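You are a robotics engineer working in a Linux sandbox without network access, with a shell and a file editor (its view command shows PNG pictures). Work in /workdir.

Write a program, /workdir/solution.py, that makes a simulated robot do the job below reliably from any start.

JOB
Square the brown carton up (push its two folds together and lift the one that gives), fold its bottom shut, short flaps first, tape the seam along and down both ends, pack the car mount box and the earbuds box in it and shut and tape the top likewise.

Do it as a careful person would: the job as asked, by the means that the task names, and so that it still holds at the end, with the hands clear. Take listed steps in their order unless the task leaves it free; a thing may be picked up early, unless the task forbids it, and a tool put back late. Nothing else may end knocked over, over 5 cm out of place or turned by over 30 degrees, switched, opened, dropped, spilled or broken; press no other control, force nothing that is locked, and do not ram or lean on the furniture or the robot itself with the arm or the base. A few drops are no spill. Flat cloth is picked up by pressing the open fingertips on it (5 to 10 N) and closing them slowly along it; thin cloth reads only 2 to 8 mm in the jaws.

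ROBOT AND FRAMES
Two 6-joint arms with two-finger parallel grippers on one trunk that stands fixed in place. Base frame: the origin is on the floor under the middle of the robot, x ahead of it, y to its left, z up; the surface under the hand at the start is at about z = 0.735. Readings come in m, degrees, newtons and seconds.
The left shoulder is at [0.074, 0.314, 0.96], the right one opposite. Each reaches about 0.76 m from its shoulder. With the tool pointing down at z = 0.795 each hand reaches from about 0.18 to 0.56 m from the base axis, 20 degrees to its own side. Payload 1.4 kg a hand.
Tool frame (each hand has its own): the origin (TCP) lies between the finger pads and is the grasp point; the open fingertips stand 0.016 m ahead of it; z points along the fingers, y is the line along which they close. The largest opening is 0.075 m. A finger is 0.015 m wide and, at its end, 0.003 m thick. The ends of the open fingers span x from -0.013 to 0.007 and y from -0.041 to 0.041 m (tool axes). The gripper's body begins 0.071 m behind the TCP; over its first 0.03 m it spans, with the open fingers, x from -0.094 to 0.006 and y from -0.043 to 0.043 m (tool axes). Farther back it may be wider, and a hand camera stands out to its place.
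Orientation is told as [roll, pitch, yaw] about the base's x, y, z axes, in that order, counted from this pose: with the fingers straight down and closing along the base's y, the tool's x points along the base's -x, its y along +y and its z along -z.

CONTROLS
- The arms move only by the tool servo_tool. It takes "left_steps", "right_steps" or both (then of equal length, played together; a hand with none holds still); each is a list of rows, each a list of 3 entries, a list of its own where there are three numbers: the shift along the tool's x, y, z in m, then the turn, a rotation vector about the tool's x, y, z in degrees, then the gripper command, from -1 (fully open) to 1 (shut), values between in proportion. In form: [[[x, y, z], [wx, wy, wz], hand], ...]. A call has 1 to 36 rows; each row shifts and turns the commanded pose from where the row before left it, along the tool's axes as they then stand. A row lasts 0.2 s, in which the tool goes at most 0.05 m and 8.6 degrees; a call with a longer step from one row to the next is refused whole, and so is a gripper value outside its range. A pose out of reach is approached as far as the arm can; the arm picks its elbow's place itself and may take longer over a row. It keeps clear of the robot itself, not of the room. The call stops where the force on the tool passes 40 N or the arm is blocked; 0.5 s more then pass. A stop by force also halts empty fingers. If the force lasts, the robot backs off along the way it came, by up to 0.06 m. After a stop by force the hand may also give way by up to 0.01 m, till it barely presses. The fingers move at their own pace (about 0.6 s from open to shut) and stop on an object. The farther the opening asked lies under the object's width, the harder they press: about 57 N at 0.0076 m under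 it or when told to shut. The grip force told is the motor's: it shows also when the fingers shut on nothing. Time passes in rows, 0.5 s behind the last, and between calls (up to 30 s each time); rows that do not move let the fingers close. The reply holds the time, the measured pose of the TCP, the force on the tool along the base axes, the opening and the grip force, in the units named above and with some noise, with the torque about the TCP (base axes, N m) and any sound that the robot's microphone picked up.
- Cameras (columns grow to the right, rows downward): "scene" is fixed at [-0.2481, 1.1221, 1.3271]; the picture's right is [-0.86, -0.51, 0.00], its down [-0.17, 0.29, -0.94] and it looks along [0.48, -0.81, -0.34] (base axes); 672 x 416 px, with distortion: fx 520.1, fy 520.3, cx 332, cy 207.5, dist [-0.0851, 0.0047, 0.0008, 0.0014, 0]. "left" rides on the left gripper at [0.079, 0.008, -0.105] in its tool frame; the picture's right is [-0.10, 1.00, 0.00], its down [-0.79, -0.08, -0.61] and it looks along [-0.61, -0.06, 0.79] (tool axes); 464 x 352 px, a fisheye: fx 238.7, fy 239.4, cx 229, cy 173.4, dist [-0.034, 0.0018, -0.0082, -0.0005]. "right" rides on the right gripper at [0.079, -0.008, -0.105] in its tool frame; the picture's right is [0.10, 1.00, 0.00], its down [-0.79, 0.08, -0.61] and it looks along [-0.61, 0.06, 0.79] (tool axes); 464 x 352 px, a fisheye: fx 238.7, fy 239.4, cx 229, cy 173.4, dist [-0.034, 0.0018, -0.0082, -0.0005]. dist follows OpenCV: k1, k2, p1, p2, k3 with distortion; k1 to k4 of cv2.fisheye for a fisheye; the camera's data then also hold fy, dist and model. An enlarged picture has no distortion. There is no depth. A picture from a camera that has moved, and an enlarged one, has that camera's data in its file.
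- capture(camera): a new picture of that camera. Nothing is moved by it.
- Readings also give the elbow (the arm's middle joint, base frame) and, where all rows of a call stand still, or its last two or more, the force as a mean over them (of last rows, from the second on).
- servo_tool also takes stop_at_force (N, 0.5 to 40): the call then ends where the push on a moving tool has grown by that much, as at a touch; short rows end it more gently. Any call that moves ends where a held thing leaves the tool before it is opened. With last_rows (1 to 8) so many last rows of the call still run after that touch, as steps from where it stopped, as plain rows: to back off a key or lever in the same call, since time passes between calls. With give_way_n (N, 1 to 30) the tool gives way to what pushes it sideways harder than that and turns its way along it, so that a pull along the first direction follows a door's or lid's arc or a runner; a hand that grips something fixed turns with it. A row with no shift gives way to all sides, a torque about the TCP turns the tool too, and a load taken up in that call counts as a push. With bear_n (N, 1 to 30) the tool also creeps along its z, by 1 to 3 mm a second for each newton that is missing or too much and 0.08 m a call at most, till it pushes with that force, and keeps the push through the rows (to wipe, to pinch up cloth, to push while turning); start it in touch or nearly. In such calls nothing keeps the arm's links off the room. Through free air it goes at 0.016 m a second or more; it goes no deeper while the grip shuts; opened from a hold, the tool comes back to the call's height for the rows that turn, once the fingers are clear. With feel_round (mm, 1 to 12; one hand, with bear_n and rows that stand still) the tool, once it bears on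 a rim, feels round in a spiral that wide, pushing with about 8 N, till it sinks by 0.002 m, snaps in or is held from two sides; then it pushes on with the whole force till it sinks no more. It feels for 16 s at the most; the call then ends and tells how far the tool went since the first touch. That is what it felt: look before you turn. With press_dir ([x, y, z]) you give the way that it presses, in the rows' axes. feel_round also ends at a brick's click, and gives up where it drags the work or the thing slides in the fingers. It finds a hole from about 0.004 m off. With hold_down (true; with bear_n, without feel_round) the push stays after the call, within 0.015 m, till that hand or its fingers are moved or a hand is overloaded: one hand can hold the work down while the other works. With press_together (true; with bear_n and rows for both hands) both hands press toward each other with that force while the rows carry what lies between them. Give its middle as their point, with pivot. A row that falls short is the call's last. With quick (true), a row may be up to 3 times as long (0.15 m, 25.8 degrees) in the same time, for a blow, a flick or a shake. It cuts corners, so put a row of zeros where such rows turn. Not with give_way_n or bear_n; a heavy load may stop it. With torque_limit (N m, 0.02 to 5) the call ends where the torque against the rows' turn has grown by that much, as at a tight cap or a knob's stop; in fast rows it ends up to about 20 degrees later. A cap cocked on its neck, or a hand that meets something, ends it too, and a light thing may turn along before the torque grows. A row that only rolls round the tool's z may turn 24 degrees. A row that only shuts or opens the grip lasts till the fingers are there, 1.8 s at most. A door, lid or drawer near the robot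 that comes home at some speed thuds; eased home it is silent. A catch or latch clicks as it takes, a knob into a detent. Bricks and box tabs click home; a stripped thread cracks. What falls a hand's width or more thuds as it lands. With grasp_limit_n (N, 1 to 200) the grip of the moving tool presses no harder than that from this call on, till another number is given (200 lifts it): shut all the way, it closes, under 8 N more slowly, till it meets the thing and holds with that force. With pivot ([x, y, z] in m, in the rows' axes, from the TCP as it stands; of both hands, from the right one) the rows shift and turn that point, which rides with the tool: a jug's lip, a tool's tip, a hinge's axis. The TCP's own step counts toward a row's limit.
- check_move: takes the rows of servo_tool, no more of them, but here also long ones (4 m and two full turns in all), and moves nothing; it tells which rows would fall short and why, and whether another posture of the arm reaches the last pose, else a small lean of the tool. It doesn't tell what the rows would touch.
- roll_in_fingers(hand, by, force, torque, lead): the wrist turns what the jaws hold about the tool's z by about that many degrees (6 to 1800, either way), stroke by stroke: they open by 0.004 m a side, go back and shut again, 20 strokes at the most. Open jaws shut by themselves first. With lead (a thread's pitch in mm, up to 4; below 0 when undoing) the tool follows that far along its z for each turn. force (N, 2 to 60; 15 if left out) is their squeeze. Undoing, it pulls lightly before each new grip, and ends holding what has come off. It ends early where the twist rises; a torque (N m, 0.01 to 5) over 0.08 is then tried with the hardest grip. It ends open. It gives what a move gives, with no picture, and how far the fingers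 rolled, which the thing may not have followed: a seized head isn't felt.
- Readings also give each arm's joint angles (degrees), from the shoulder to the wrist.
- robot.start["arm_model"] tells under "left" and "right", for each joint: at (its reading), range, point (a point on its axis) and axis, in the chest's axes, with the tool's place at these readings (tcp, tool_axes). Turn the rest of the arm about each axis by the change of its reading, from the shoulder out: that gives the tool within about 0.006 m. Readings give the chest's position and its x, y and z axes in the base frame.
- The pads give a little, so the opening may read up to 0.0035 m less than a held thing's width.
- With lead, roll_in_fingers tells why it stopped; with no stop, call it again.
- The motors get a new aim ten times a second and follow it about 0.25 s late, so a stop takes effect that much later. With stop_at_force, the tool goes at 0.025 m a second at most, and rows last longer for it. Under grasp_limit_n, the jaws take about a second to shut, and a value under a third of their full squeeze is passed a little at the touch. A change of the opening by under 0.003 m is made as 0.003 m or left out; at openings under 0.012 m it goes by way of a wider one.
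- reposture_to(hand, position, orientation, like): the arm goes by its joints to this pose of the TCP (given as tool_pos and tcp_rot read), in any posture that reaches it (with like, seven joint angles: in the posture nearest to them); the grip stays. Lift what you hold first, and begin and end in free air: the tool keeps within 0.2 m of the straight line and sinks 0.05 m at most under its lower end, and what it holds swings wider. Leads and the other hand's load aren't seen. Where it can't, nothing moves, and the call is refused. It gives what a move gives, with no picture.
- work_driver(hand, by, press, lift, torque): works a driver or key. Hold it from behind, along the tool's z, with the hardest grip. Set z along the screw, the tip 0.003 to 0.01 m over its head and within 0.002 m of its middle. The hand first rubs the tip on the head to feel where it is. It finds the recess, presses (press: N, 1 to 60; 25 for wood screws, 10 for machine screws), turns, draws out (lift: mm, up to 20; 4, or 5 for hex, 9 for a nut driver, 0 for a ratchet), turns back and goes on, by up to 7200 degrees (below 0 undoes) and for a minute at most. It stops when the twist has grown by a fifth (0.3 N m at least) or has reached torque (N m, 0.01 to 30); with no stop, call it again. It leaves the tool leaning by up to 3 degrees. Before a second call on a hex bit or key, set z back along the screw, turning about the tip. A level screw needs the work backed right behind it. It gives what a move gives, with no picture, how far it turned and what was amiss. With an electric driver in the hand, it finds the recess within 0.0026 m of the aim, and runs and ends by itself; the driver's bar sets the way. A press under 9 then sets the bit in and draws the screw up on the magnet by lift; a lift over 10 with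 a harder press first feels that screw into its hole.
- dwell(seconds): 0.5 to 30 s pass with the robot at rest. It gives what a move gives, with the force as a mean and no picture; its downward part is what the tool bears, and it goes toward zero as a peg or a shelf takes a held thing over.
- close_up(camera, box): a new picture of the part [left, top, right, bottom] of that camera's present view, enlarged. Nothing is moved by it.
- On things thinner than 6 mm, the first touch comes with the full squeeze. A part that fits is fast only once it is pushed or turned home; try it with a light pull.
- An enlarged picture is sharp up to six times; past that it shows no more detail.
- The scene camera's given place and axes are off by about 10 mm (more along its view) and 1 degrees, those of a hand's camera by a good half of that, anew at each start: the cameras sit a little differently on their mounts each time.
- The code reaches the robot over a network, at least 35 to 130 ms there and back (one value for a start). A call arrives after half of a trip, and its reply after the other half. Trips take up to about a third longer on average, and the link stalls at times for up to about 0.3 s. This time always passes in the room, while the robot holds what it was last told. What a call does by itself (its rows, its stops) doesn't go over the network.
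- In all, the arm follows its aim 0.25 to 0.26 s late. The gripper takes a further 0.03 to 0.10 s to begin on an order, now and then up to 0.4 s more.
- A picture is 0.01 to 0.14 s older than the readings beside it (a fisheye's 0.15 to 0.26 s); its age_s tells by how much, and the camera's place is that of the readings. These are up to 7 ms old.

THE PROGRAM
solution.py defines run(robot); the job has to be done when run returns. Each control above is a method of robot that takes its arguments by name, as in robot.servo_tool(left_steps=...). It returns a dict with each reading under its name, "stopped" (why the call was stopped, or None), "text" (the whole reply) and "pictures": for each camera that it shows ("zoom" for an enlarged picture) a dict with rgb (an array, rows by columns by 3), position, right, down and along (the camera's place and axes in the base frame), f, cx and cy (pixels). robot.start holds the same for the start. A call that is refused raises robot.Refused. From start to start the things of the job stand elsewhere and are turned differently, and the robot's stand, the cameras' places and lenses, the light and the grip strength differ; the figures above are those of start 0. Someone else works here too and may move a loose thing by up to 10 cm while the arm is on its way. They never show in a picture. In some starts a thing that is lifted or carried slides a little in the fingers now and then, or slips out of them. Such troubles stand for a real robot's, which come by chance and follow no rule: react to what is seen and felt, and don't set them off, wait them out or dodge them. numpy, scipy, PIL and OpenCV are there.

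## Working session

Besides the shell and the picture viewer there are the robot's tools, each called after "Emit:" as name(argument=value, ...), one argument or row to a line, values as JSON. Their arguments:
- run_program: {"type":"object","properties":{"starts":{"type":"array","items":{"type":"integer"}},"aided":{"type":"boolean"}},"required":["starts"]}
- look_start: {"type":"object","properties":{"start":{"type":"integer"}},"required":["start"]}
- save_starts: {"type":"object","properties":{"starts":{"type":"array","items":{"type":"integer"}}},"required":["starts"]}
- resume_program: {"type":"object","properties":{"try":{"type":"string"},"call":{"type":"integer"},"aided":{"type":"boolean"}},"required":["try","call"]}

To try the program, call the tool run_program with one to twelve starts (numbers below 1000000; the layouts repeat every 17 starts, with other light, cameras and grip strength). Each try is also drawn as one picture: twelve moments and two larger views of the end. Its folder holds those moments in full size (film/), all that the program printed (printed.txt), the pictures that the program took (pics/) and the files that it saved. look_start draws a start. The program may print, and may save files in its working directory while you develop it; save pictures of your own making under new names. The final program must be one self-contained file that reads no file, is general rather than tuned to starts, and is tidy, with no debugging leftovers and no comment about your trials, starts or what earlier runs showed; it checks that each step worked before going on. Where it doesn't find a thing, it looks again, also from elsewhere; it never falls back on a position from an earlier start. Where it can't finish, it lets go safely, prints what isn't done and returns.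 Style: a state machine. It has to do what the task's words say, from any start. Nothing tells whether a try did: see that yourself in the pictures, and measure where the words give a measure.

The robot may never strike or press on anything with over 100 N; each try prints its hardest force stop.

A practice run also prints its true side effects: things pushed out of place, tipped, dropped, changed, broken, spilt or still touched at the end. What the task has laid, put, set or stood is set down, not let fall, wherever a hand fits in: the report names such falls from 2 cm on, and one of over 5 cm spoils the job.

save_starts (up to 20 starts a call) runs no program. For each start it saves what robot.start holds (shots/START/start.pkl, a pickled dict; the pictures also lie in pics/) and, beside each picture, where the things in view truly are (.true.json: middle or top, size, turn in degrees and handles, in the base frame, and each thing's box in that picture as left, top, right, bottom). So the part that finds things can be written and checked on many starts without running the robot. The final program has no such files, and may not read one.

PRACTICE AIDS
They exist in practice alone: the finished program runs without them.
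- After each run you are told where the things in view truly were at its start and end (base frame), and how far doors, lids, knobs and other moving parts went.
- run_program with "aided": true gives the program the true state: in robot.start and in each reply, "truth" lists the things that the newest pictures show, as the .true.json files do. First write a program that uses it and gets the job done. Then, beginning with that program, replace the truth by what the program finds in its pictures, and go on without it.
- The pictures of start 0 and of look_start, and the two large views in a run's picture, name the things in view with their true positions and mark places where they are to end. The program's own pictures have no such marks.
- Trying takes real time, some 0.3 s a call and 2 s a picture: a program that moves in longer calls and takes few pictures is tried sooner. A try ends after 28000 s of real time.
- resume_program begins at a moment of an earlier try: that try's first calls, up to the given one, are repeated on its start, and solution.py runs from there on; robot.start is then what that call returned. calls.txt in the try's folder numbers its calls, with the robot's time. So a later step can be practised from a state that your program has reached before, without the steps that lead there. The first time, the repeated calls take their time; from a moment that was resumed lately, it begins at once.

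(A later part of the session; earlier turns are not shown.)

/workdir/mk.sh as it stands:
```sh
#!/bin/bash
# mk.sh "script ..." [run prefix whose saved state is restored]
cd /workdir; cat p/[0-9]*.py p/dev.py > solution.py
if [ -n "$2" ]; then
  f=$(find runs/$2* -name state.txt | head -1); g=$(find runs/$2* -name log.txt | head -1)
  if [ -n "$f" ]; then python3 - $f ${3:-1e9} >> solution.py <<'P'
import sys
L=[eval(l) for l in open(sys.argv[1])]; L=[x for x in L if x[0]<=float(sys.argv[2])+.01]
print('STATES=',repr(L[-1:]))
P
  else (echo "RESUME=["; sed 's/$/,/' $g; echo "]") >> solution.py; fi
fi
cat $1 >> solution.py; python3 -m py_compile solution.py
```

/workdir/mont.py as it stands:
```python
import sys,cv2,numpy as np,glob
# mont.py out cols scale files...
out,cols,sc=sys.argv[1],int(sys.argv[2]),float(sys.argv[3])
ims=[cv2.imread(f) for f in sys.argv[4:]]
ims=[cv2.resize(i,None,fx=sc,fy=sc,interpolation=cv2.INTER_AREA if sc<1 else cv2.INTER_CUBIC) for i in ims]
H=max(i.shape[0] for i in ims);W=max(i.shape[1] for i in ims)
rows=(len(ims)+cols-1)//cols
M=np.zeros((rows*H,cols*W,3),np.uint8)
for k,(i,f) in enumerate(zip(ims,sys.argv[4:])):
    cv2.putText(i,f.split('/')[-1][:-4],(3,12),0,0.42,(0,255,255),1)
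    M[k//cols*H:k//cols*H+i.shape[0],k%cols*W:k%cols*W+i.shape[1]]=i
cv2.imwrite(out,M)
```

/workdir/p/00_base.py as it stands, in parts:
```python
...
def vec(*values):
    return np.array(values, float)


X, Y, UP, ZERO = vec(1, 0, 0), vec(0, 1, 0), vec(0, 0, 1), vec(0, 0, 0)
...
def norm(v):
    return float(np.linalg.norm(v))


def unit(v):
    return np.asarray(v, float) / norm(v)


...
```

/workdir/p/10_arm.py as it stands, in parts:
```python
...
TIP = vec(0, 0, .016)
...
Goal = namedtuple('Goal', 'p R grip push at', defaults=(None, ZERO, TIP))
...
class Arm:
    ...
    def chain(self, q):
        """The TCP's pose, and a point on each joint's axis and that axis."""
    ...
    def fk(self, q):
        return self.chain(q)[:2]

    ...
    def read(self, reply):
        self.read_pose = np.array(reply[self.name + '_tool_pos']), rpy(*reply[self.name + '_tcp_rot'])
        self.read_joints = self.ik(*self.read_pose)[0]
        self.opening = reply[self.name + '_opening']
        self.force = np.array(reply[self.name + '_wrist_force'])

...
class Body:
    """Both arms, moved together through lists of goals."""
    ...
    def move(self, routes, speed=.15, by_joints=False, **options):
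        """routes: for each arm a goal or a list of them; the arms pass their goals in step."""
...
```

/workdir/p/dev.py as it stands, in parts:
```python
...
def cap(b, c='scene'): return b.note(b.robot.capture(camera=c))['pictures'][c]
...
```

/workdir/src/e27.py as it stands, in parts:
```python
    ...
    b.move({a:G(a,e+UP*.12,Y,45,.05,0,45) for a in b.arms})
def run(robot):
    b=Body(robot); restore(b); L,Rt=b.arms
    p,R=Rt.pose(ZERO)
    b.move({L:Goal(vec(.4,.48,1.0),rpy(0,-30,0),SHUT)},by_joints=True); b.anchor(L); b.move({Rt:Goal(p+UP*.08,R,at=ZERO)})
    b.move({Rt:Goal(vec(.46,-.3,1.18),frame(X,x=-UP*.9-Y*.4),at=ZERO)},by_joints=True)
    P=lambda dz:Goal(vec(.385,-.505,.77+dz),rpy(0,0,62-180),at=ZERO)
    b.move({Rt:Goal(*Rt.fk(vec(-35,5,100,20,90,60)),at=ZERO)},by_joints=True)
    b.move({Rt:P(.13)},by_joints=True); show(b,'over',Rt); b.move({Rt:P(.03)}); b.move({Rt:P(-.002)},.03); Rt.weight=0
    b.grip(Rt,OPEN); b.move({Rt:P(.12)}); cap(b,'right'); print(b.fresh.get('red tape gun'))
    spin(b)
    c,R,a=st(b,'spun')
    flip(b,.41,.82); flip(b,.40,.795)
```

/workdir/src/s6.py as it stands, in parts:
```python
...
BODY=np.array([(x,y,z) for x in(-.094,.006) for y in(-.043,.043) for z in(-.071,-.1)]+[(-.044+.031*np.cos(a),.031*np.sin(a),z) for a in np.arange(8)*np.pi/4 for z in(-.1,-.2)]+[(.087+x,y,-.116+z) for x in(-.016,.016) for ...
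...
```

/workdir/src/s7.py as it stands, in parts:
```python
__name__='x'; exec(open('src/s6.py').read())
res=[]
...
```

View /workdir/runs/044_start0/film.png

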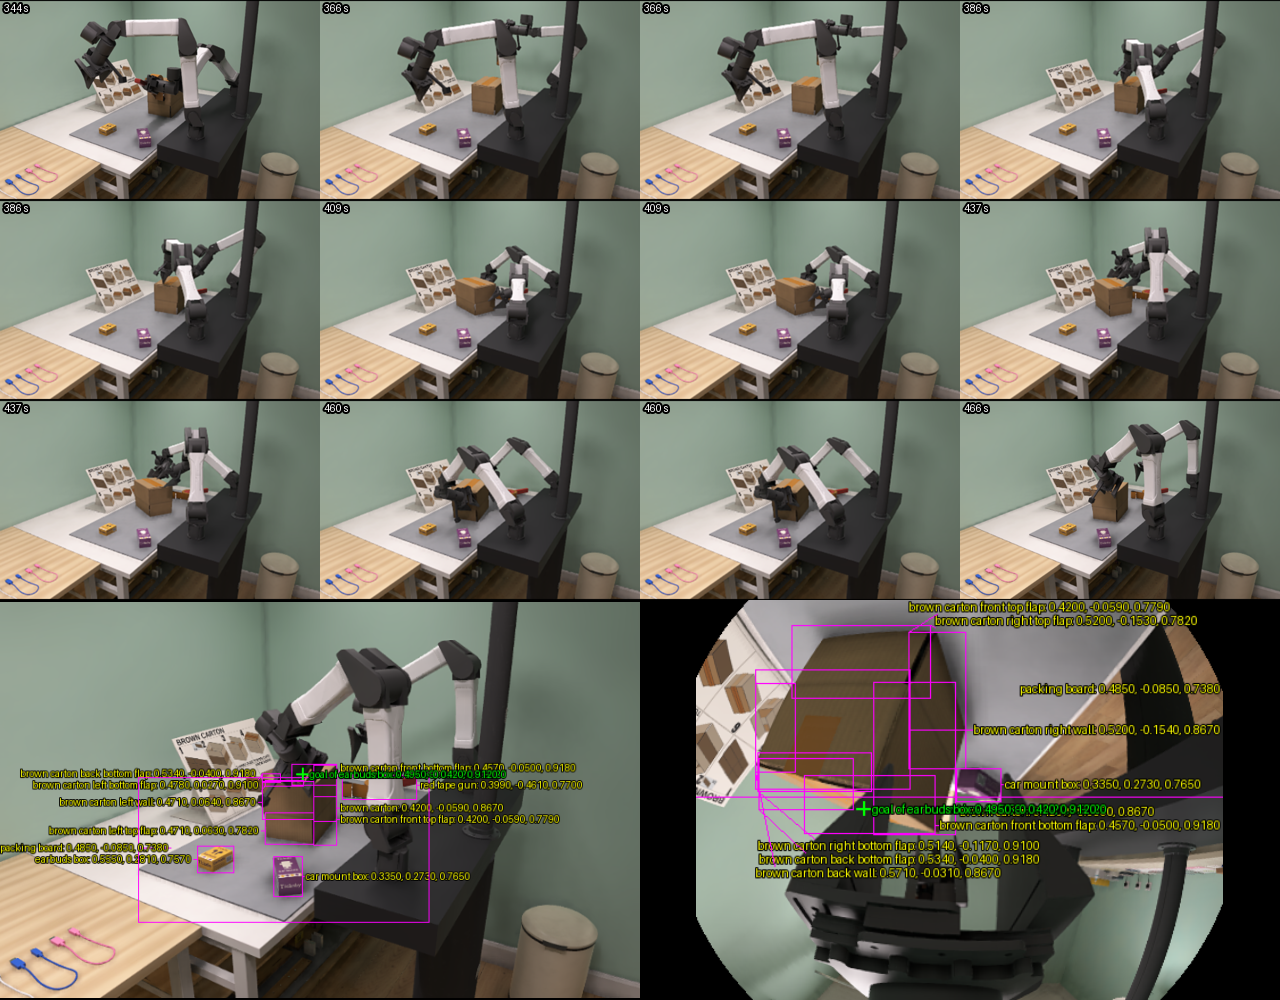

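```bash
cd /workdir; ls mock; wc mock/*; cat mock/*.py | cut -c1-260
```

```text
bot.py
model.py
run.py
run2.py
  124   485  8863 mock/bot.py
  115   785  9980 mock/model.py
    7    20   345 mock/run.py
   12    34   651 mock/run2.py
  258  1324 19839 total
import sys,json,pickle,copy,os
sys.path.insert(0,os.path.dirname(__file__))
from model import *
_g={};exec(open('/workdir/src/x_lib.py').read(),_g)
ik,rpy,to_rpy,rv,to_rv,QLO,QHI=[_g[k] for k in 'ik rpy to_rpy rv to_rv QLO QHI'.split()]
REF=np.array([0,0,90,90,90,0.]);KP=np.array([80,80,80,11,11,11.]);HANDS=('left','right')
BOARD={0:(.485,-.085),7:(.535,-.092)}
def layout(n):
    n%=17;T={}
    for c in ('scene','left','right'):
        for t in json.load(open(f'/workdir/shots/{n}/pics/000_{c}.true.json'))['things']: T[t['name']]=t
    f=lambda k:(*T[k]['centre'][:2],T[k]['yaw'])
    b=T['packing board']['centre'][:2] if 'packing board' in T else BOARD[n]
    lay={'board':b,'carton':f('brown carton'),'gun':(b[0]-.097,b[1]-.385,10.),'car mount box':f('car mount box'),'earbuds box':f('earbuds box')}
    S=pickle.load(open(f'/workdir/shots/{n}/start.pkl','rb'));lay['q']={h:np.delete(S[h+'_joint angles'],2) for h in HANDS}
    return lay
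FLAPS=[f'{w} {e} flap' for w in('front','rightw','back','leftw') for e in('bottom','top')]
class Refused(Exception): pass
class Mock:
    Refused=Refused
    def __init__(s,n=0,lay=None,err=0,seed=0,film=2.0):
        lay={**layout(n),**(lay or {})};s.lay=lay;s.rng=np.random.default_rng(seed)
        s.m=m=mujoco.MjModel.from_xml_string(xml(lay));s.d=d=mujoco.MjData(m);s.H=hulls(m)
        s.qa={h:np.array([m.joint(f'{h}{i}').qposadr[0] for i in range(6)]) for h in HANDS}
        s.va={h:np.array([m.joint(f'{h}{i}').dofadr[0] for i in range(6)]) for h in HANDS}
        s.off={h:np.radians(s.rng.normal(size=6)*[.3,.4,.4,1.5,1.5,2])*err for h in HANDS}
        s.cmd={};s.grip={h:-1. for h in HANDS};s.glim={h:57. for h in HANDS};s.aim={};s.qt={}
        for h in HANDS:
            s.qt[h]=np.radians(lay['q'][h]-REF);s.aim[h]=s.qt[h].copy();d.qpos[s.qa[h]]=s.qt[h]+s.off[h]
            d.joint(h+'a').qpos=d.joint(h+'b').qpos=.0375;m.jnt_stiffness[[m.joint(f'{h}{i}').id for i in range(6)]]=KP;m.qpos_spring[s.qa[h]]=d.qpos[s.qa[h]]
        d.joint('right wall').qpos=d.joint('left wall').qpos=np.radians(2);d.joint('back wall').qpos=np.radians(178)
        s.d2=mujoco.MjData(m);s.frames=[];s.film=film;s.nextf=0;s.hits={};s.calls=0;s.pics=0;s.hook=None
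        s.cams=[view((.15,.62,1.3),(.42,-.05,.84)),view((1.0,-.45,1.35),(.40,-.05,.84))]
        s.aff=0;s.hinges();mujoco.mj_forward(m,d)
        for h in HANDS: s.cmd[h]=s.read(h)
        s.run(.3);s.start=s.reply()
    def hinges(s):
        m=s.m;j=m.joint('right wall');m.jnt_stiffness[j.id]=.15;m.dof_frictionloss[j.dofadr]=.05;m.qpos_spring[j.qposadr]=1.35
        m.dof_solimp[j.dofadr]=[.99,.999,.001,.5,2];m.dof_solref[j.dofadr]=[.004,1]
        for f in FLAPS:
            j=m.joint(f);m.jnt_stiffness[j.id]=.02;m.dof_frictionloss[j.dofadr]=.03;m.dof_solimp[j.dofadr]=[.99,.999,.001,.5,2];m.dof_solref[j.dofadr]=[.004,1]
    def creases(s):
        a=15 if s.d.joint('right wall').qpos[0]>.5 else 7
        if a!=s.aff:
            s.aff=a
            for g in range(s.m.ngeom):
                if s.m.geom_contype[g]==8: s.m.geom_conaffinity[g]=a
    def read(s,h):
        s.d2.qpos[:]=s.d.qpos;s.d2.qpos[s.qa[h]]-=s.off[h];mujoco.mj_kinematics(s.m,s.d2);t=s.d2.site(h)
        return t.xpos.copy(),t.xmat.reshape(3,3).copy()
    def true(s,h): t=s.d.site(h);return t.xpos.copy(),t.xmat.reshape(3,3).copy()
    def body(s,n): t=s.d.body(n);return t.xpos.copy(),t.xmat.reshape(3,3).copy()
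    def wrench(s,h):
        J=np.zeros((6,s.m.nv));mujoco.mj_jacSite(s.m,s.d,J[:3],J[3:],s.m.site(h).id);J=J[:,s.va[h]]
        tau=KP*(s.m.qpos_spring[s.qa[h]]-s.d.qpos[s.qa[h]])-s.m.dof_damping[s.va[h]]*s.d.qvel[s.va[h]]
        return -np.linalg.solve(J@J.T+1e-3*np.eye(6),J@tau)
    def run(s,T):
        m,d=s.m,s.d
        for _ in range(int(round(T/.01))):
            for h in HANDS:
                s.aim[h]+=(s.qt[h]-s.aim[h])*.07;m.qpos_spring[s.qa[h]]=s.aim[h]+s.off[h]
                o=d.joint(h+'a').qpos[0]*2;want=.075*(1-s.grip[h])/2-(.008 if s.grip[h]>.995 else 0)
                f=np.clip((want-o)*7500,-s.glim[h],57);f=np.clip(f,-s.glim[h],15)
                if abs(d.joint(h+'a').qvel[0])>.062: f=np.clip(f,-7,7)
                d.joint(h+'a').qfrc_applied=d.joint(h+'b').qfrc_applied=f
            s.creases();mujoco.mj_step(m,d,5)
            if s.hook: s.hook(s)
            if s.film and d.time>=s.nextf: s.nextf=d.time+s.film;s.frames.append((d.time,d.qpos.copy()))
        f=np.zeros(6)
        for i in range(d.ncon):
            a,b=[m.geom(g).name for g in d.contact.geom[i]];ra,rb=[x.startswith(('left_','right_')) for x in(a,b)]
            fa,fb=[x.endswith(('_fa','_fb')) for x in(a,b)]
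            if (ra and not fa) or (rb and not fb) or (ra and rb) or ((ra or rb) and ({a,b}&{'stand','leaflet'})) or 'leaflet' in(a,b) and 'table' not in (a,b):
                mujoco.mj_contactForce(m,d,i,f)
                if f[0]>.05:
                    k=tuple(sorted((a,b)));o=s.hits.get(k,(round(d.time,1),0,0));s.hits[k]=(o[0],round(d.time,1),round(float(max(o[2],f[0])),1))
    def truth(s):
        d=s.d;p,R=s.body('carton');out=[dict(name='brown carton',centre=p.round(3).tolist(),yaw=round(np.degrees(np.arctan2(R[1,0],R[0,0]))),tilt=round(np.degrees(np.arccos(np.clip(R[2,2],-1,1)))))]
        for f in FLAPS+['right wall']: out.append(dict(name='brown carton '+f.replace('w ',' '),now=float(np.degrees(d.joint(f).qpos[0]))))
        return out
    def reply(s,stopped=None):
        r=dict(stopped=stopped,text='',time_s=round(s.d.time,1),pictures={},truth=s.truth())
        for h in HANDS:
            p,R=s.read(h);w=s.wrench(h);q=np.degrees(s.d.qpos[s.qa[h]]-s.off[h])+REF
            r.update({h+'_tool_pos':p.round(4).tolist(),h+'_tcp_rot':to_rpy(R).round(1).tolist(),h+'_wrist_force':w[:3].round(1).tolist(),h+'_mean force':w[:3].round(1).tolist(),h+'_torque':w[3:].round(2).tolist(),h+'_opening':round(max(0,s.d.joint(h+'a').qpos
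        return r
    def servo_tool(s,left_steps=None,right_steps=None,stop_at_force=None,grasp_limit_n=None,**kw):
        rows={h:r for h,r in zip(HANDS,(left_steps,right_steps)) if r};n=len(next(iter(rows.values())));s.calls+=1
        if not 1<=n<=36 or any(len(r)!=n for r in rows.values()): raise Refused('rows')
        for h,r in rows.items():
            if grasp_limit_n: s.glim[h]=min(57,grasp_limit_n)
            for a,w,g in r:
                if np.linalg.norm(a)>.0501 or np.linalg.norm(w)>8.61 or abs(g)>1: raise Refused('step %s %s %s'%(a,w,g))
        s.run(.1);f0={h:s.wrench(h)[:3] for h in rows};stop=None
        for i in range(n):
            k=4 if not stop_at_force else max(4,int(np.ceil(max(np.linalg.norm(r[i][0]) for r in rows.values())/.025/.05)))
            if all(not np.any(r[i][0]) and not np.any(r[i][1]) for r in rows.values()) and any(abs(r[i][2]-s.grip[h])>.01 for h,r in rows.items()): k=16
            b={h:s.cmd[h] for h in rows}
            for j in range(1,k+1):
                for h,r in rows.items():
                    p,R=b[h];s.cmd[h]=(p+R@np.array(r[i][0])*j/k,R@rv(np.array(r[i][1])*j/k));s.grip[h]=r[i][2]
                    q,mg=ik(h,*s.cmd[h])
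                    if (mg<0 or abs(np.radians(q-REF)-s.qt[h]).max()>.3) and j==k: print('MOCK: reach t=%.1f'%s.d.time,h,q.round(),round(mg,1))
                    s.qt[h]=np.radians(np.clip(q,QLO,QHI)-REF)
                s.run(.05)
                for h in rows:
                    f=s.wrench(h)[:3];dr=b[h][1]@np.array(rows[h][i][0]);nd=np.linalg.norm(dr)
                    if np.linalg.norm(f)>40: stop='the force on the tool passed its limit'
                    elif stop_at_force and nd>0 and -(f-f0[h])@dr/nd>stop_at_force: stop='touch'
                if stop: break
            if stop: break
        if stop:
            for h in rows: s.cmd[h]=s.read(h);s.qt[h]=s.d.qpos[s.qa[h]]-s.off[h]
        s.run(.55);return s.reply(stop)
    def dwell(s,seconds): s.run(min(seconds,2));return s.reply()
    def capture(s,camera): s.run(.15);s.pics+=1;r=s.reply();r['pictures'][camera]=None;return r
    def shot(s,qpos=None,cams=None,hide=()):
        s.d2.qpos[:]=s.d.qpos if qpos is None else qpos;mujoco.mj_kinematics(s.m,s.d2)
        return [render(s.m,s.d2,s.H,c,hide) for c in cams or s.cams]
    def save(s,fn,n=12,t0=0,t1=1e9,cam=0,cols=4,sc=.75,hide=()):
        F=[f for f in s.frames if t0<=f[0]<=t1]+([(s.d.time,s.d.qpos.copy())] if t1>s.d.time else []);ims=[]
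        for i in np.linspace(0,len(F)-1,n).round().astype(int):
            im=s.shot(F[i][1],[s.cams[cam] if isinstance(cam,int) else cam],hide)[0];im=cv2.resize(im,None,fx=sc,fy=sc,interpolation=cv2.INTER_AREA);cv2.putText(im,'%.1f'%F[i][0],(3,13),0,.45,(0,255,255),1);ims.append(im)
        cv2.imwrite(fn,np.vstack([np.hstack(ims[i:i+cols]) for i in range(0,n,cols)]))
"""Offline stand-in for the work cell, built from measurements of the pictures and readings."""
import numpy as np, mujoco
from scipy.spatial.transform import Rotation as Rot
from scipy.spatial import ConvexHull
import cv2
def s(v): return ' '.join('%.5f'%x for x in np.ravel(v))
def quat(R): return s(Rot.from_matrix(R).as_quat()[[3,0,1,2]])
def Rz(a): return Rot.from_euler('z',a,degrees=True).as_matrix()
FING=[(-.008,0,.016),(.006,0,.016),(-.008,.003,.016),(.006,.003,.016),(-.013,0,.011),(-.088,0,-.057),(.006,0,-.066),(-.088,0,-.066),(.006,.03,-.066),(.006,.03,-.058),(-.088,.028,-.066),(-.088,.028,-.058)]
def arm(h):
    sg=1 if h=='right' else -1; c='contype="%d" conaffinity="%d"'%((2,5) if sg>0 else (4,3))
    k='rgba=".2 .2 .22 1" '+c; w='rgba=".9 .9 .9 1" '+c
    J=lambda i,ax,fr,d: f'<joint name="{h}{i}" axis="{s(ax)}" frictionloss="{fr}" damping="{d}" armature="{0.03 if i<3 else 0.004}" solimpfriction=".99 .999 .001" solreffriction=".004 1"/>'
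    return f'''<body pos="0.06 {-0.3*sg} 0.96" gravcomp="1">{J(0,(0,0,sg),.8,5)}<geom type="cylinder" size=".035 .035" pos="0 0 0" {k} mass=".3"/>
<body pos=".02 0 0" gravcomp="1">{J(1,(0,1,0),1.,5)}<geom name="{h}_upper" type="capsule" fromto="0 0 .03 0 0 .264" size=".036" {w} mass="1.2"/>
<body pos="0 0 .264" gravcomp="1">{J(2,(0,1,0),1.,5)}<geom name="{h}_fore" type="capsule" fromto=".03 0 .06 .245 0 .06" size=".031" {w} mass=".9"/>
<body pos=".245 0 .06" gravcomp="1">{J(3,(0,1,0),.12,1.2)}<geom name="{h}_w4" type="cylinder" fromto=".04 0 -.074 .098 0 -.074" size=".031" {k} mass=".35"/><geom name="{h}_w4b" type="box" pos=".05 0 -.03" size=".025 .028 .025" {k} mass=".05"/>
<body pos="0 0 -.074" gravcomp="1">{J(4,(-sg,0,0),.1,1.0)}<geom name="{h}_w5" type="cylinder" fromto="0 0 .03 0 0 -.035" size=".031" {k} mass=".35"/>
<body gravcomp="1">{J(5,(0,0,-sg),.06,.6)}<body name="{h}" pos="-.044 0 -.1663" quat="0 0 1 0" gravcomp="1"><site name="{h}"/>
<geom name="{h}_motor" type="cylinder" fromto="-.044 0 -.131 -.044 0 -.085" size=".031" {k} mass=".35"/>
<geom name="{h}_body" type="box" pos="-.044 0 -.079" size=".048 .043 .008" {k} mass=".1"/>
<geom name="{h}_stalk" type="capsule" fromto="-.015 0 -.118 .08 0 -.118" size=".006" {k} mass=".01"/>
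<geom name="{h}_cam" type="box" pos=".087 {-.008*sg} -.116" size=".013 .013 .013" euler="0 -37 0" {k} mass=".03"/>
<body gravcomp="1"><joint name="{h}a" type="slide" axis="0 1 0" range="0 .0375" damping="120" armature=".5"/><geom name="{h}_fa" type="mesh" mesh="fa" {k} mass=".05" friction="1 .004 .0001" condim="4"/></body>
<body gravcomp="1"><joint name="{h}b" type="slide" axis="0 -1 0" range="0 .0375" damping="120" armature=".5"/><geom name="{h}_fb" type="mesh" mesh="fb" {k} mass=".05" friction="1 .004 .0001" condim="4"/></body>
</body></body></body></body></body></body></body>'''
L,W,H,FL,T=.22,.15,.101,.076,.0036
def carton(pos,yaw,P):
    col='rgba=".75 .56 .33 1" friction=".5 .002 .0001" contype="8" conaffinity="15"'
    def panel(name,ln,long):
        hh=H/2 if long else H/2-.004; m=.55
        o=f'<geom name="{name}" type="box" pos="{ln/2} 0 0" size="{ln/2-.002} {hh} {T/2}" mass="{ln*H*m}" {col}/>'
        for e,sg in (('bottom',-1),('top',1)):
            fl=FL if long else FL-.003
            o+=f'<body name="{name} {e} flap" pos="{ln/2} {sg*hh} 0"><joint name="{name} {e} flap" axis="{sg} 0 0" range="-150 150" damping=".002" armature="2e-5"/><geom name="{name} {e} flap" type="box" pos="0 {sg*fl/2} 0" size="{ln/2-(.001 if long else .005)
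        return o
    j=lambda n,r:f'<joint name="{n}" axis="0 -1 0" range="{r}" damping=".003" armature="1e-4"/>'
    return f'''<body name="carton" pos="{s(pos)}" quat="{quat(Rz(yaw))}"><freejoint name="carton"/><body pos="{-L/2} 0 0" name="front">{panel('front',L,1)}
<body name="right" pos="{L} 0 0">{j('right wall','2 178')}{panel('rightw',W,0)}<body name="back" pos="{W} 0 0">{j('back wall','0 180')}{panel('back',L,1)}
<body name="leftw" pos="{L} 0 0">{j('left wall','0 180')}{panel('leftw',W,0)}</body></body></body></body></body>'''.replace('name="right" pos','name="rightw" pos')
def gun(pos,yaw):
    c='contype="1" conaffinity="7"'
    return f'''<body name="gun" pos="{s(pos)}" quat="{quat(Rz(yaw))}"><freejoint name="gun"/>
<geom name="handle" type="box" size=".0635 .0125 .015" rgba=".8 .1 .1 1" mass=".06" {c} friction=".8 .004 .0001"/>
<geom name="roll" type="cylinder" pos=".1205 .024 0" size=".0525 .024" rgba=".8 .5 .1 1" mass=".16" {c} friction=".5"/>
<geom name="roller" type="cylinder" pos=".2235 -.034 0" size=".012 .026" rgba=".1 .1 .1 1" mass=".02" {c} friction=".1" priority="1"/>
<geom name="blade" type="box" pos=".208 -.014 0" euler="0 0 47" size=".0063 .0006 .025" rgba=".9 .9 .9 1" mass=".005" {c}/>
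<geom name="plate" type="mesh" mesh="plate" rgba=".6 .6 .6 1" mass=".08" {c} friction=".5"/></body>'''
def xml(lay,P=None):
    bx,by=lay['board']
    def box(n,sz,col,m):
        x,y,a=lay[n]; return f'<body name="{n}" pos="{x} {y} {.741+sz[2]/2}" quat="{quat(Rz(a))}"><freejoint name="{n}"/><geom name="{n}" type="box" size="{s(np.array(sz)/2)}" rgba="{col}" mass="{m}" contype="1" conaffinity="7" friction=".6"/></body>'
    pl=[(x,y,z) for x,y in ((.048,-.02),(.048,.037),(.15,.04),(.208,-.0135),(.228,-.03),(.222,-.04)) for z in (-.029,-.027)]
    ex=''.join(f'<exclude body1="{a}" body2="{b}"/>' for a,b in (('front','leftw'),('front','back'),('rightw','leftw')))
    walls=['front','rightw','back','leftw']
    for w in walls:
        for w2 in walls:
            for e in ('bottom','top'):
                if w!=w2: ex+=f'<exclude body1="{w}" body2="{w2} {e} flap"/>'
    return f'''<mujoco><compiler angle="degree"/><option timestep=".002" integrator="implicitfast" cone="elliptic" impratio="10" noslip_iterations="2"><flag multiccd="enable"/></option>
<default><geom solref=".005 1" solimp=".95 .99 .001"/></default>
<asset><mesh name="fa" vertex="{s(FING)}"/><mesh name="fb" vertex="{s(np.array(FING)*[1,-1,1])}"/><mesh name="plate" vertex="{s(pl)}"/></asset>
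<worldbody><geom name="table" type="box" pos="{bx+.15} {by} .715" size=".41 .58 .02" rgba=".95 .95 .92 1" contype="1" conaffinity="7" friction=".5"/>
<geom name="board" type="box" pos="{bx} {by} .736" size=".23 .49 .005" rgba=".55 .58 .62 1" contype="1" conaffinity="7" friction=".5"/>
<geom name="stand" type="box" pos="0 0 .835" size=".148 .43 .035" rgba=".15 .15 .17 1" contype="1" conaffinity="7"/>
<geom name="leaflet" type="box" pos="{bx+.35} {by-.04} .868" euler="0 30 0" size=".002 .2 .145" rgba="1 1 1 1" contype="1" conaffinity="7"/>
{arm('left')}{arm('right')}{carton((*lay['carton'][:2],.743),lay['carton'][2],P)}{gun((*lay['gun'][:2],.77),lay['gun'][2])}
{box('car mount box',(.055,.105,.048),'.5 .2 .6 1',.15)}{box('earbuds box',(.054,.075,.032),'.95 .7 .1 1',.06)}</worldbody>
<contact>{ex}</contact>
<equality><joint joint1="back wall" joint2="right wall" polycoef="3.14159 -1 0 0 0" solref=".004 1" solimp=".99 .999 .001"/><joint joint1="left wall" joint2="right wall" solref=".004 1" solimp=".99 .999 .001"/>
<joint joint1="lefta" joint2="leftb" solref=".004 1" solimp=".99 .999 .001"/><joint joint1="righta" joint2="rightb" solref=".004 1" solimp=".99 .999 .001"/></equality></mujoco>'''
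def hulls(m):
    out=[]
        t,z=m.geom_type[g],m.geom_size[g]; a=np.arange(10)*np.pi/5; ring=np.c_[np.cos(a),np.sin(a),0*a]*z[0]
        if t==6: v=np.array([(x,y,w) for x in(-1,1) for y in(-1,1) for w in(-1,1)])*z
        elif t==5: v=np.r_[ring+[0,0,z[1]],ring-[0,0,z[1]]]
        elif t==3: v=np.r_[ring+[0,0,z[1]],ring-[0,0,z[1]],ring*.6+[0,0,z[1]+z[0]*.8],ring*.6-[0,0,z[1]+z[0]*.8]]
        else: i=m.geom_dataid[g]; v=m.mesh_vert[m.mesh_vertadr[i]:m.mesh_vertadr[i]+m.mesh_vertnum[i]].astype(float)
        hl=ConvexHull(v); eq=np.unique(hl.equations.round(5),axis=0); faces=[]
        for e in eq:
            p=v[abs(v@e[:3]+e[3])<2e-5]
            if len(p)<3: continue
            c=p.mean(0);u=(p[0]-c);u/=np.linalg.norm(u)+1e-12;w=np.cross(e[:3],u)
            faces.append((p[np.argsort(np.arctan2((p-c)@w,(p-c)@u))],e[:3]))
        out.append(faces)
    return out
def view(pos,at,f=620,size=(520,400)):
    al=np.array(at,float)-pos;al/=np.linalg.norm(al);r=np.cross(al,[0,0,1]);r/=np.linalg.norm(r)
    return dict(position=np.array(pos,float),along=al,right=r,down=np.cross(al,r),f=f,cx=size[0]/2,cy=size[1]/2,size=size)
def render(m,d,Hs,cam,hide=()):
    w,h=cam['size'];img=np.full((h,w,3),60,np.uint8);zb=np.zeros((h,w),np.float32);ids=np.zeros((h,w),np.int32);n=0
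    C=np.array([cam['right'],cam['down'],cam['along']]);U,V=np.meshgrid((np.arange(w)-cam['cx'])/cam['f'],(np.arange(h)-cam['cy'])/cam['f'])
    for g,faces in enumerate(Hs):
        if any(k in (m.geom(g).name or '') for k in hide): continue
        R=C@d.geom_xmat[g].reshape(3,3);p=C@(d.geom_xpos[g]-cam['position'])
        for P,nr in faces:
            Q=P@R.T+p;N=R@nr;dd=N@Q[0]
            if dd>=0: continue
            if Q[:,2].min()<.02:
                o=[]
                for a,b in zip(Q,np.roll(Q,-1,0)):
                    if a[2]>=.02:o.append(a)
                    if (a[2]>=.02)!=(b[2]>=.02):o.append(a+(b-a)*(.02-a[2])/(b[2]-a[2]))
                if len(o)<3: continue
                Q=np.array(o)
            uv=Q[:,:2]/Q[:,2:]*cam['f']+[cam['cx'],cam['cy']]
            x0,y0=np.maximum(uv.min(0).astype(int),0);x1,y1=np.minimum(uv.max(0).astype(int)+2,[w,h])
            if x1<=x0 or y1<=y0: continue
            k=np.zeros((y1-y0,x1-x0),np.uint8);cv2.fillConvexPoly(k,np.round((uv-[x0,y0])*8).astype(np.int32),1,shift=3)
            sl=np.s_[y0:y1,x0:x1];iz=np.minimum((N[0]*U[sl]+N[1]*V[sl]+N[2])/dd,1/Q[:,2].min());ok=(k>0)&(iz>zb[sl]);n+=1
            zb[sl][ok]=iz[ok];ids[sl][ok]=g+1
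            img[sl][ok]=np.clip((m.geom_rgba[g,[2,1,0]]*.85+.12)*255*(.7+.35*(C.T@N)@[-.35,.3,.88]),0,255)
    e=(ids!=np.roll(ids,1,0))|(ids!=np.roll(ids,1,1));img[e]//=2
    return img
import sys,time;sys.path.insert(0,'/workdir/mock')
from bot import *
g={};exec(open('/workdir/solution.py').read(),g)
r=Mock(int(sys.argv[1]) if len(sys.argv)>1 else 0,film=.5);t=time.time()
try: g['run'](r)
finally:
    print('sim',r.d.time,'real',time.time()-t,r.hits);r.save('/workdir/v/m.png',cam=int(sys.argv[2]) if len(sys.argv)>2 else 0)
import sys,time;sys.path.insert(0,'/workdir/mock')
from bot import *
g={};exec(open('/workdir/solution.py').read(),g)
r=Mock(0,film=.5);t=time.time();d=r.d
for n in('right wall','left wall','back wall'): d.joint(n).qpos=np.pi/2
if sys.argv[1]=='lying': d.joint('carton').qpos[:2]=(.42,.01)
if sys.argv[1]=='up':
    R=g['Ry'](90)@g['Rz'](-90);d.joint('carton').qpos=[float(sys.argv[3])-.075 if len(sys.argv)>3 else .355,0,.868,*Rot.from_matrix(R).as_quat()[[3,0,1,2]]]
r.run(.3);r.start=r.reply()
try: g['run'](r)
finally:
    print('sim',r.d.time,'real',time.time()-t,r.hits);r.save('/workdir/v/m.png',cam=int(sys.argv[2]) if len(sys.argv)>2 else 0)
```

```bash
cd /workdir; ls runs/036_start1/pics runs/002*/pics runs/004*15/pics | head -60; python3 mont.py v/a.png 4 0.7 shots/{1,3,5,7,10,12}/pics/000_{left,right}.png; cat shots/0/pics/000_left.json
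```

```text
runs/002_start13/pics:
000_left.json
000_left.png
000_right.json
000_right.png
000_scene.json
000_scene.png
001_zoom.json
001_zoom.png
002_zoom.json
002_zoom.png

runs/004_start15/pics:
000_left.json
000_left.png
000_right.json
000_right.png
000_scene.json
000_scene.png
001_zoom.json
001_zoom.png
002_zoom.json
002_zoom.png
003_zoom.json
003_zoom.png

runs/036_start1/pics:
000_left.json
000_left.png
000_right.json
000_right.png
000_scene.json
000_scene.png
{"position": [0.1973, 0.5791, 1.0621], "right": [0.0931, 0.9953, 0.0288], "down": [0.7886, -0.0915, 0.6081], "along": [0.6079, -0.0339, -0.7933], "f": 238.7, "cx": 229.0, "cy": 173.4, "fy": 239.4, "dist": [-0.034, 0.0018, -0.0082, -0.0005], "model": "fisheye", "age_s": 0.241}
```

View /workdir/v/a.png

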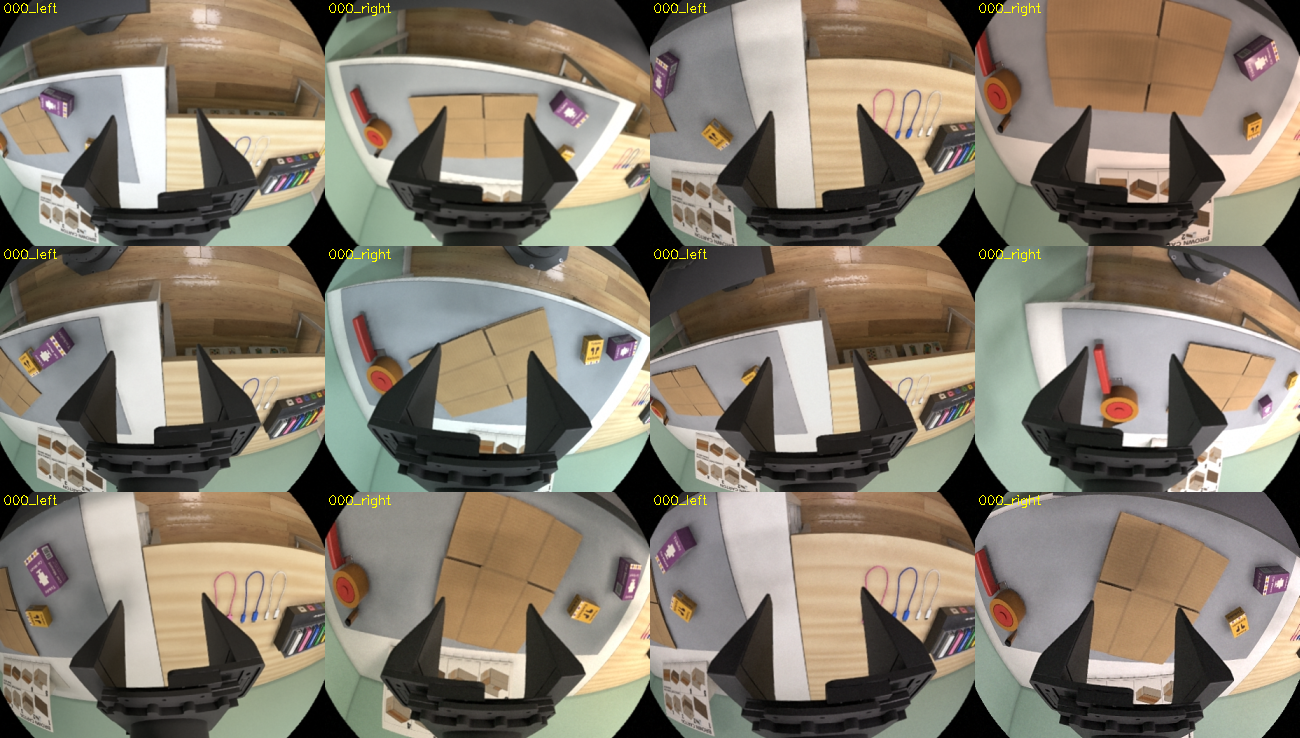

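```bash
cd /workdir; cat > src/s8.py <<'E'
__name__='x'; exec(open('src/s6.py').read())
rng=np.random.default_rng(1)
def safe(arm,q):
    p,R,pts,ax=arm.chain(q); B=np.r_[p+BODY@R.T,[p+R@TIP]]
    return B[:,2].min()>.85 and (B[:,1]*arm.side).min()>.03 and B[:,0].min()>.12 and np.hypot(np.maximum(B[:,0]-.15,0),np.maximum(B[:,2]-.87,0)).min()>.04 and B[:,0].max()<.6 and abs(B[:,1]).max()<.62
out={}
for arm in (L,Rt):
    Q=[vec(0,5,100,70,90,0)]
    while len(Q)<16:
        q=rng.uniform(vec(-20,-25,50,-70,35,-108),vec(55,55,150,82,145,108))
        if not safe(arm,q): continue
        p,R=arm.fk(q); cam=p+R@vec(.079,0,-.105); t=vec(.45,-.08,.74)-cam; d=R.T@unit(t)
        if norm(t)>.55 or not(-.5<d[0]/d[2]<-.12 and d[2]>0) or abs(d[1])>.45: continue
        if all(safe(arm,Q[-1]+(q-Q[-1])*s) for s in np.linspace(0,1,15)): Q.append(q.round())
    out[arm.name]=np.array(Q).tolist(); print(np.array(Q))
open('src/e28.py','w').write('QS='+repr(out)+'''
def run(robot):
    b=Body(robot); D=[robot.start]
    for k in range(16):
        b.move({a:Goal(*a.fk(np.array(QS[a.name][k])),at=ZERO) for a in b.arms},.25,by_joints=True)
        for a in b.arms: cap(b,a.name); D.append(b.last)
        if k%5==0: cap(b); D.append(b.last)
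    pickle.dump(D,open('calib.pkl','wb'))
''')
E
python3 src/s8.py; ./mk.sh src/e28.py
```

```text
[[  0.   5. 100.  70.  90.   0.]
 [ 33. -20. 141.  24.  56. -33.]
 [  2.  18.  93.  53.  44. -29.]
 [ 14.  39.  50.  71.  45.  58.]
 [  2. -13. 132.  45.  65.  12.]
 [  6.  15.  73.  82.  38. -14.]
 [ 35. -12. 123.  43.  61. -47.]
 [ 24.  -2. 122.  23.  82.  -8.]
 [ 18.   3. 119.  30.  52.  33.]
 [-15.  -5. 141.  24.  53. -23.]
 [ 16. -12. 127.  17.  68. -64.]
 [ 17.  -2. 117.  35.  53.  79.]
 [ -2.  -6. 130.  35.  42.  68.]
 [-11.  12. 108.  69.  54.  40.]
 [  8.  -1.  98.  63.  59.  29.]
 [ 26.  -5. 131.  22.  74.  22.]]
[[  0.   5. 100.  70.  90.   0.]
 [-10.  35.  89.  69.  49.  17.]
 [  7. -12. 139.  16.  63.  12.]
 [ 14.  13. 104.  52.  49.  -9.]
 [ 50. -24. 121.  55. 126. -15.]
 [ 37.  -1. 106.  53. 109.  30.]
 [ -1.   6. 120.  43.  52.  76.]
 [-13.  18.  80.  75.  70. -24.]
 [ -3.  -7. 127.  62.  55. -91.]
 [  7.   4. 127.   9.  51.  56.]
 [  1.   3. 126.  48.  62.  53.]
 [  7.  -7. 141.  15.  52. -26.]
 [  6.  15.  86.  73.  70.  63.]
 [  4.   0. 128.  39.  52. -61.]
 [ 12.  15.  95.  39.  66. -70.]
 [ 17. -10. 114.  63.  82.  83.]]
```

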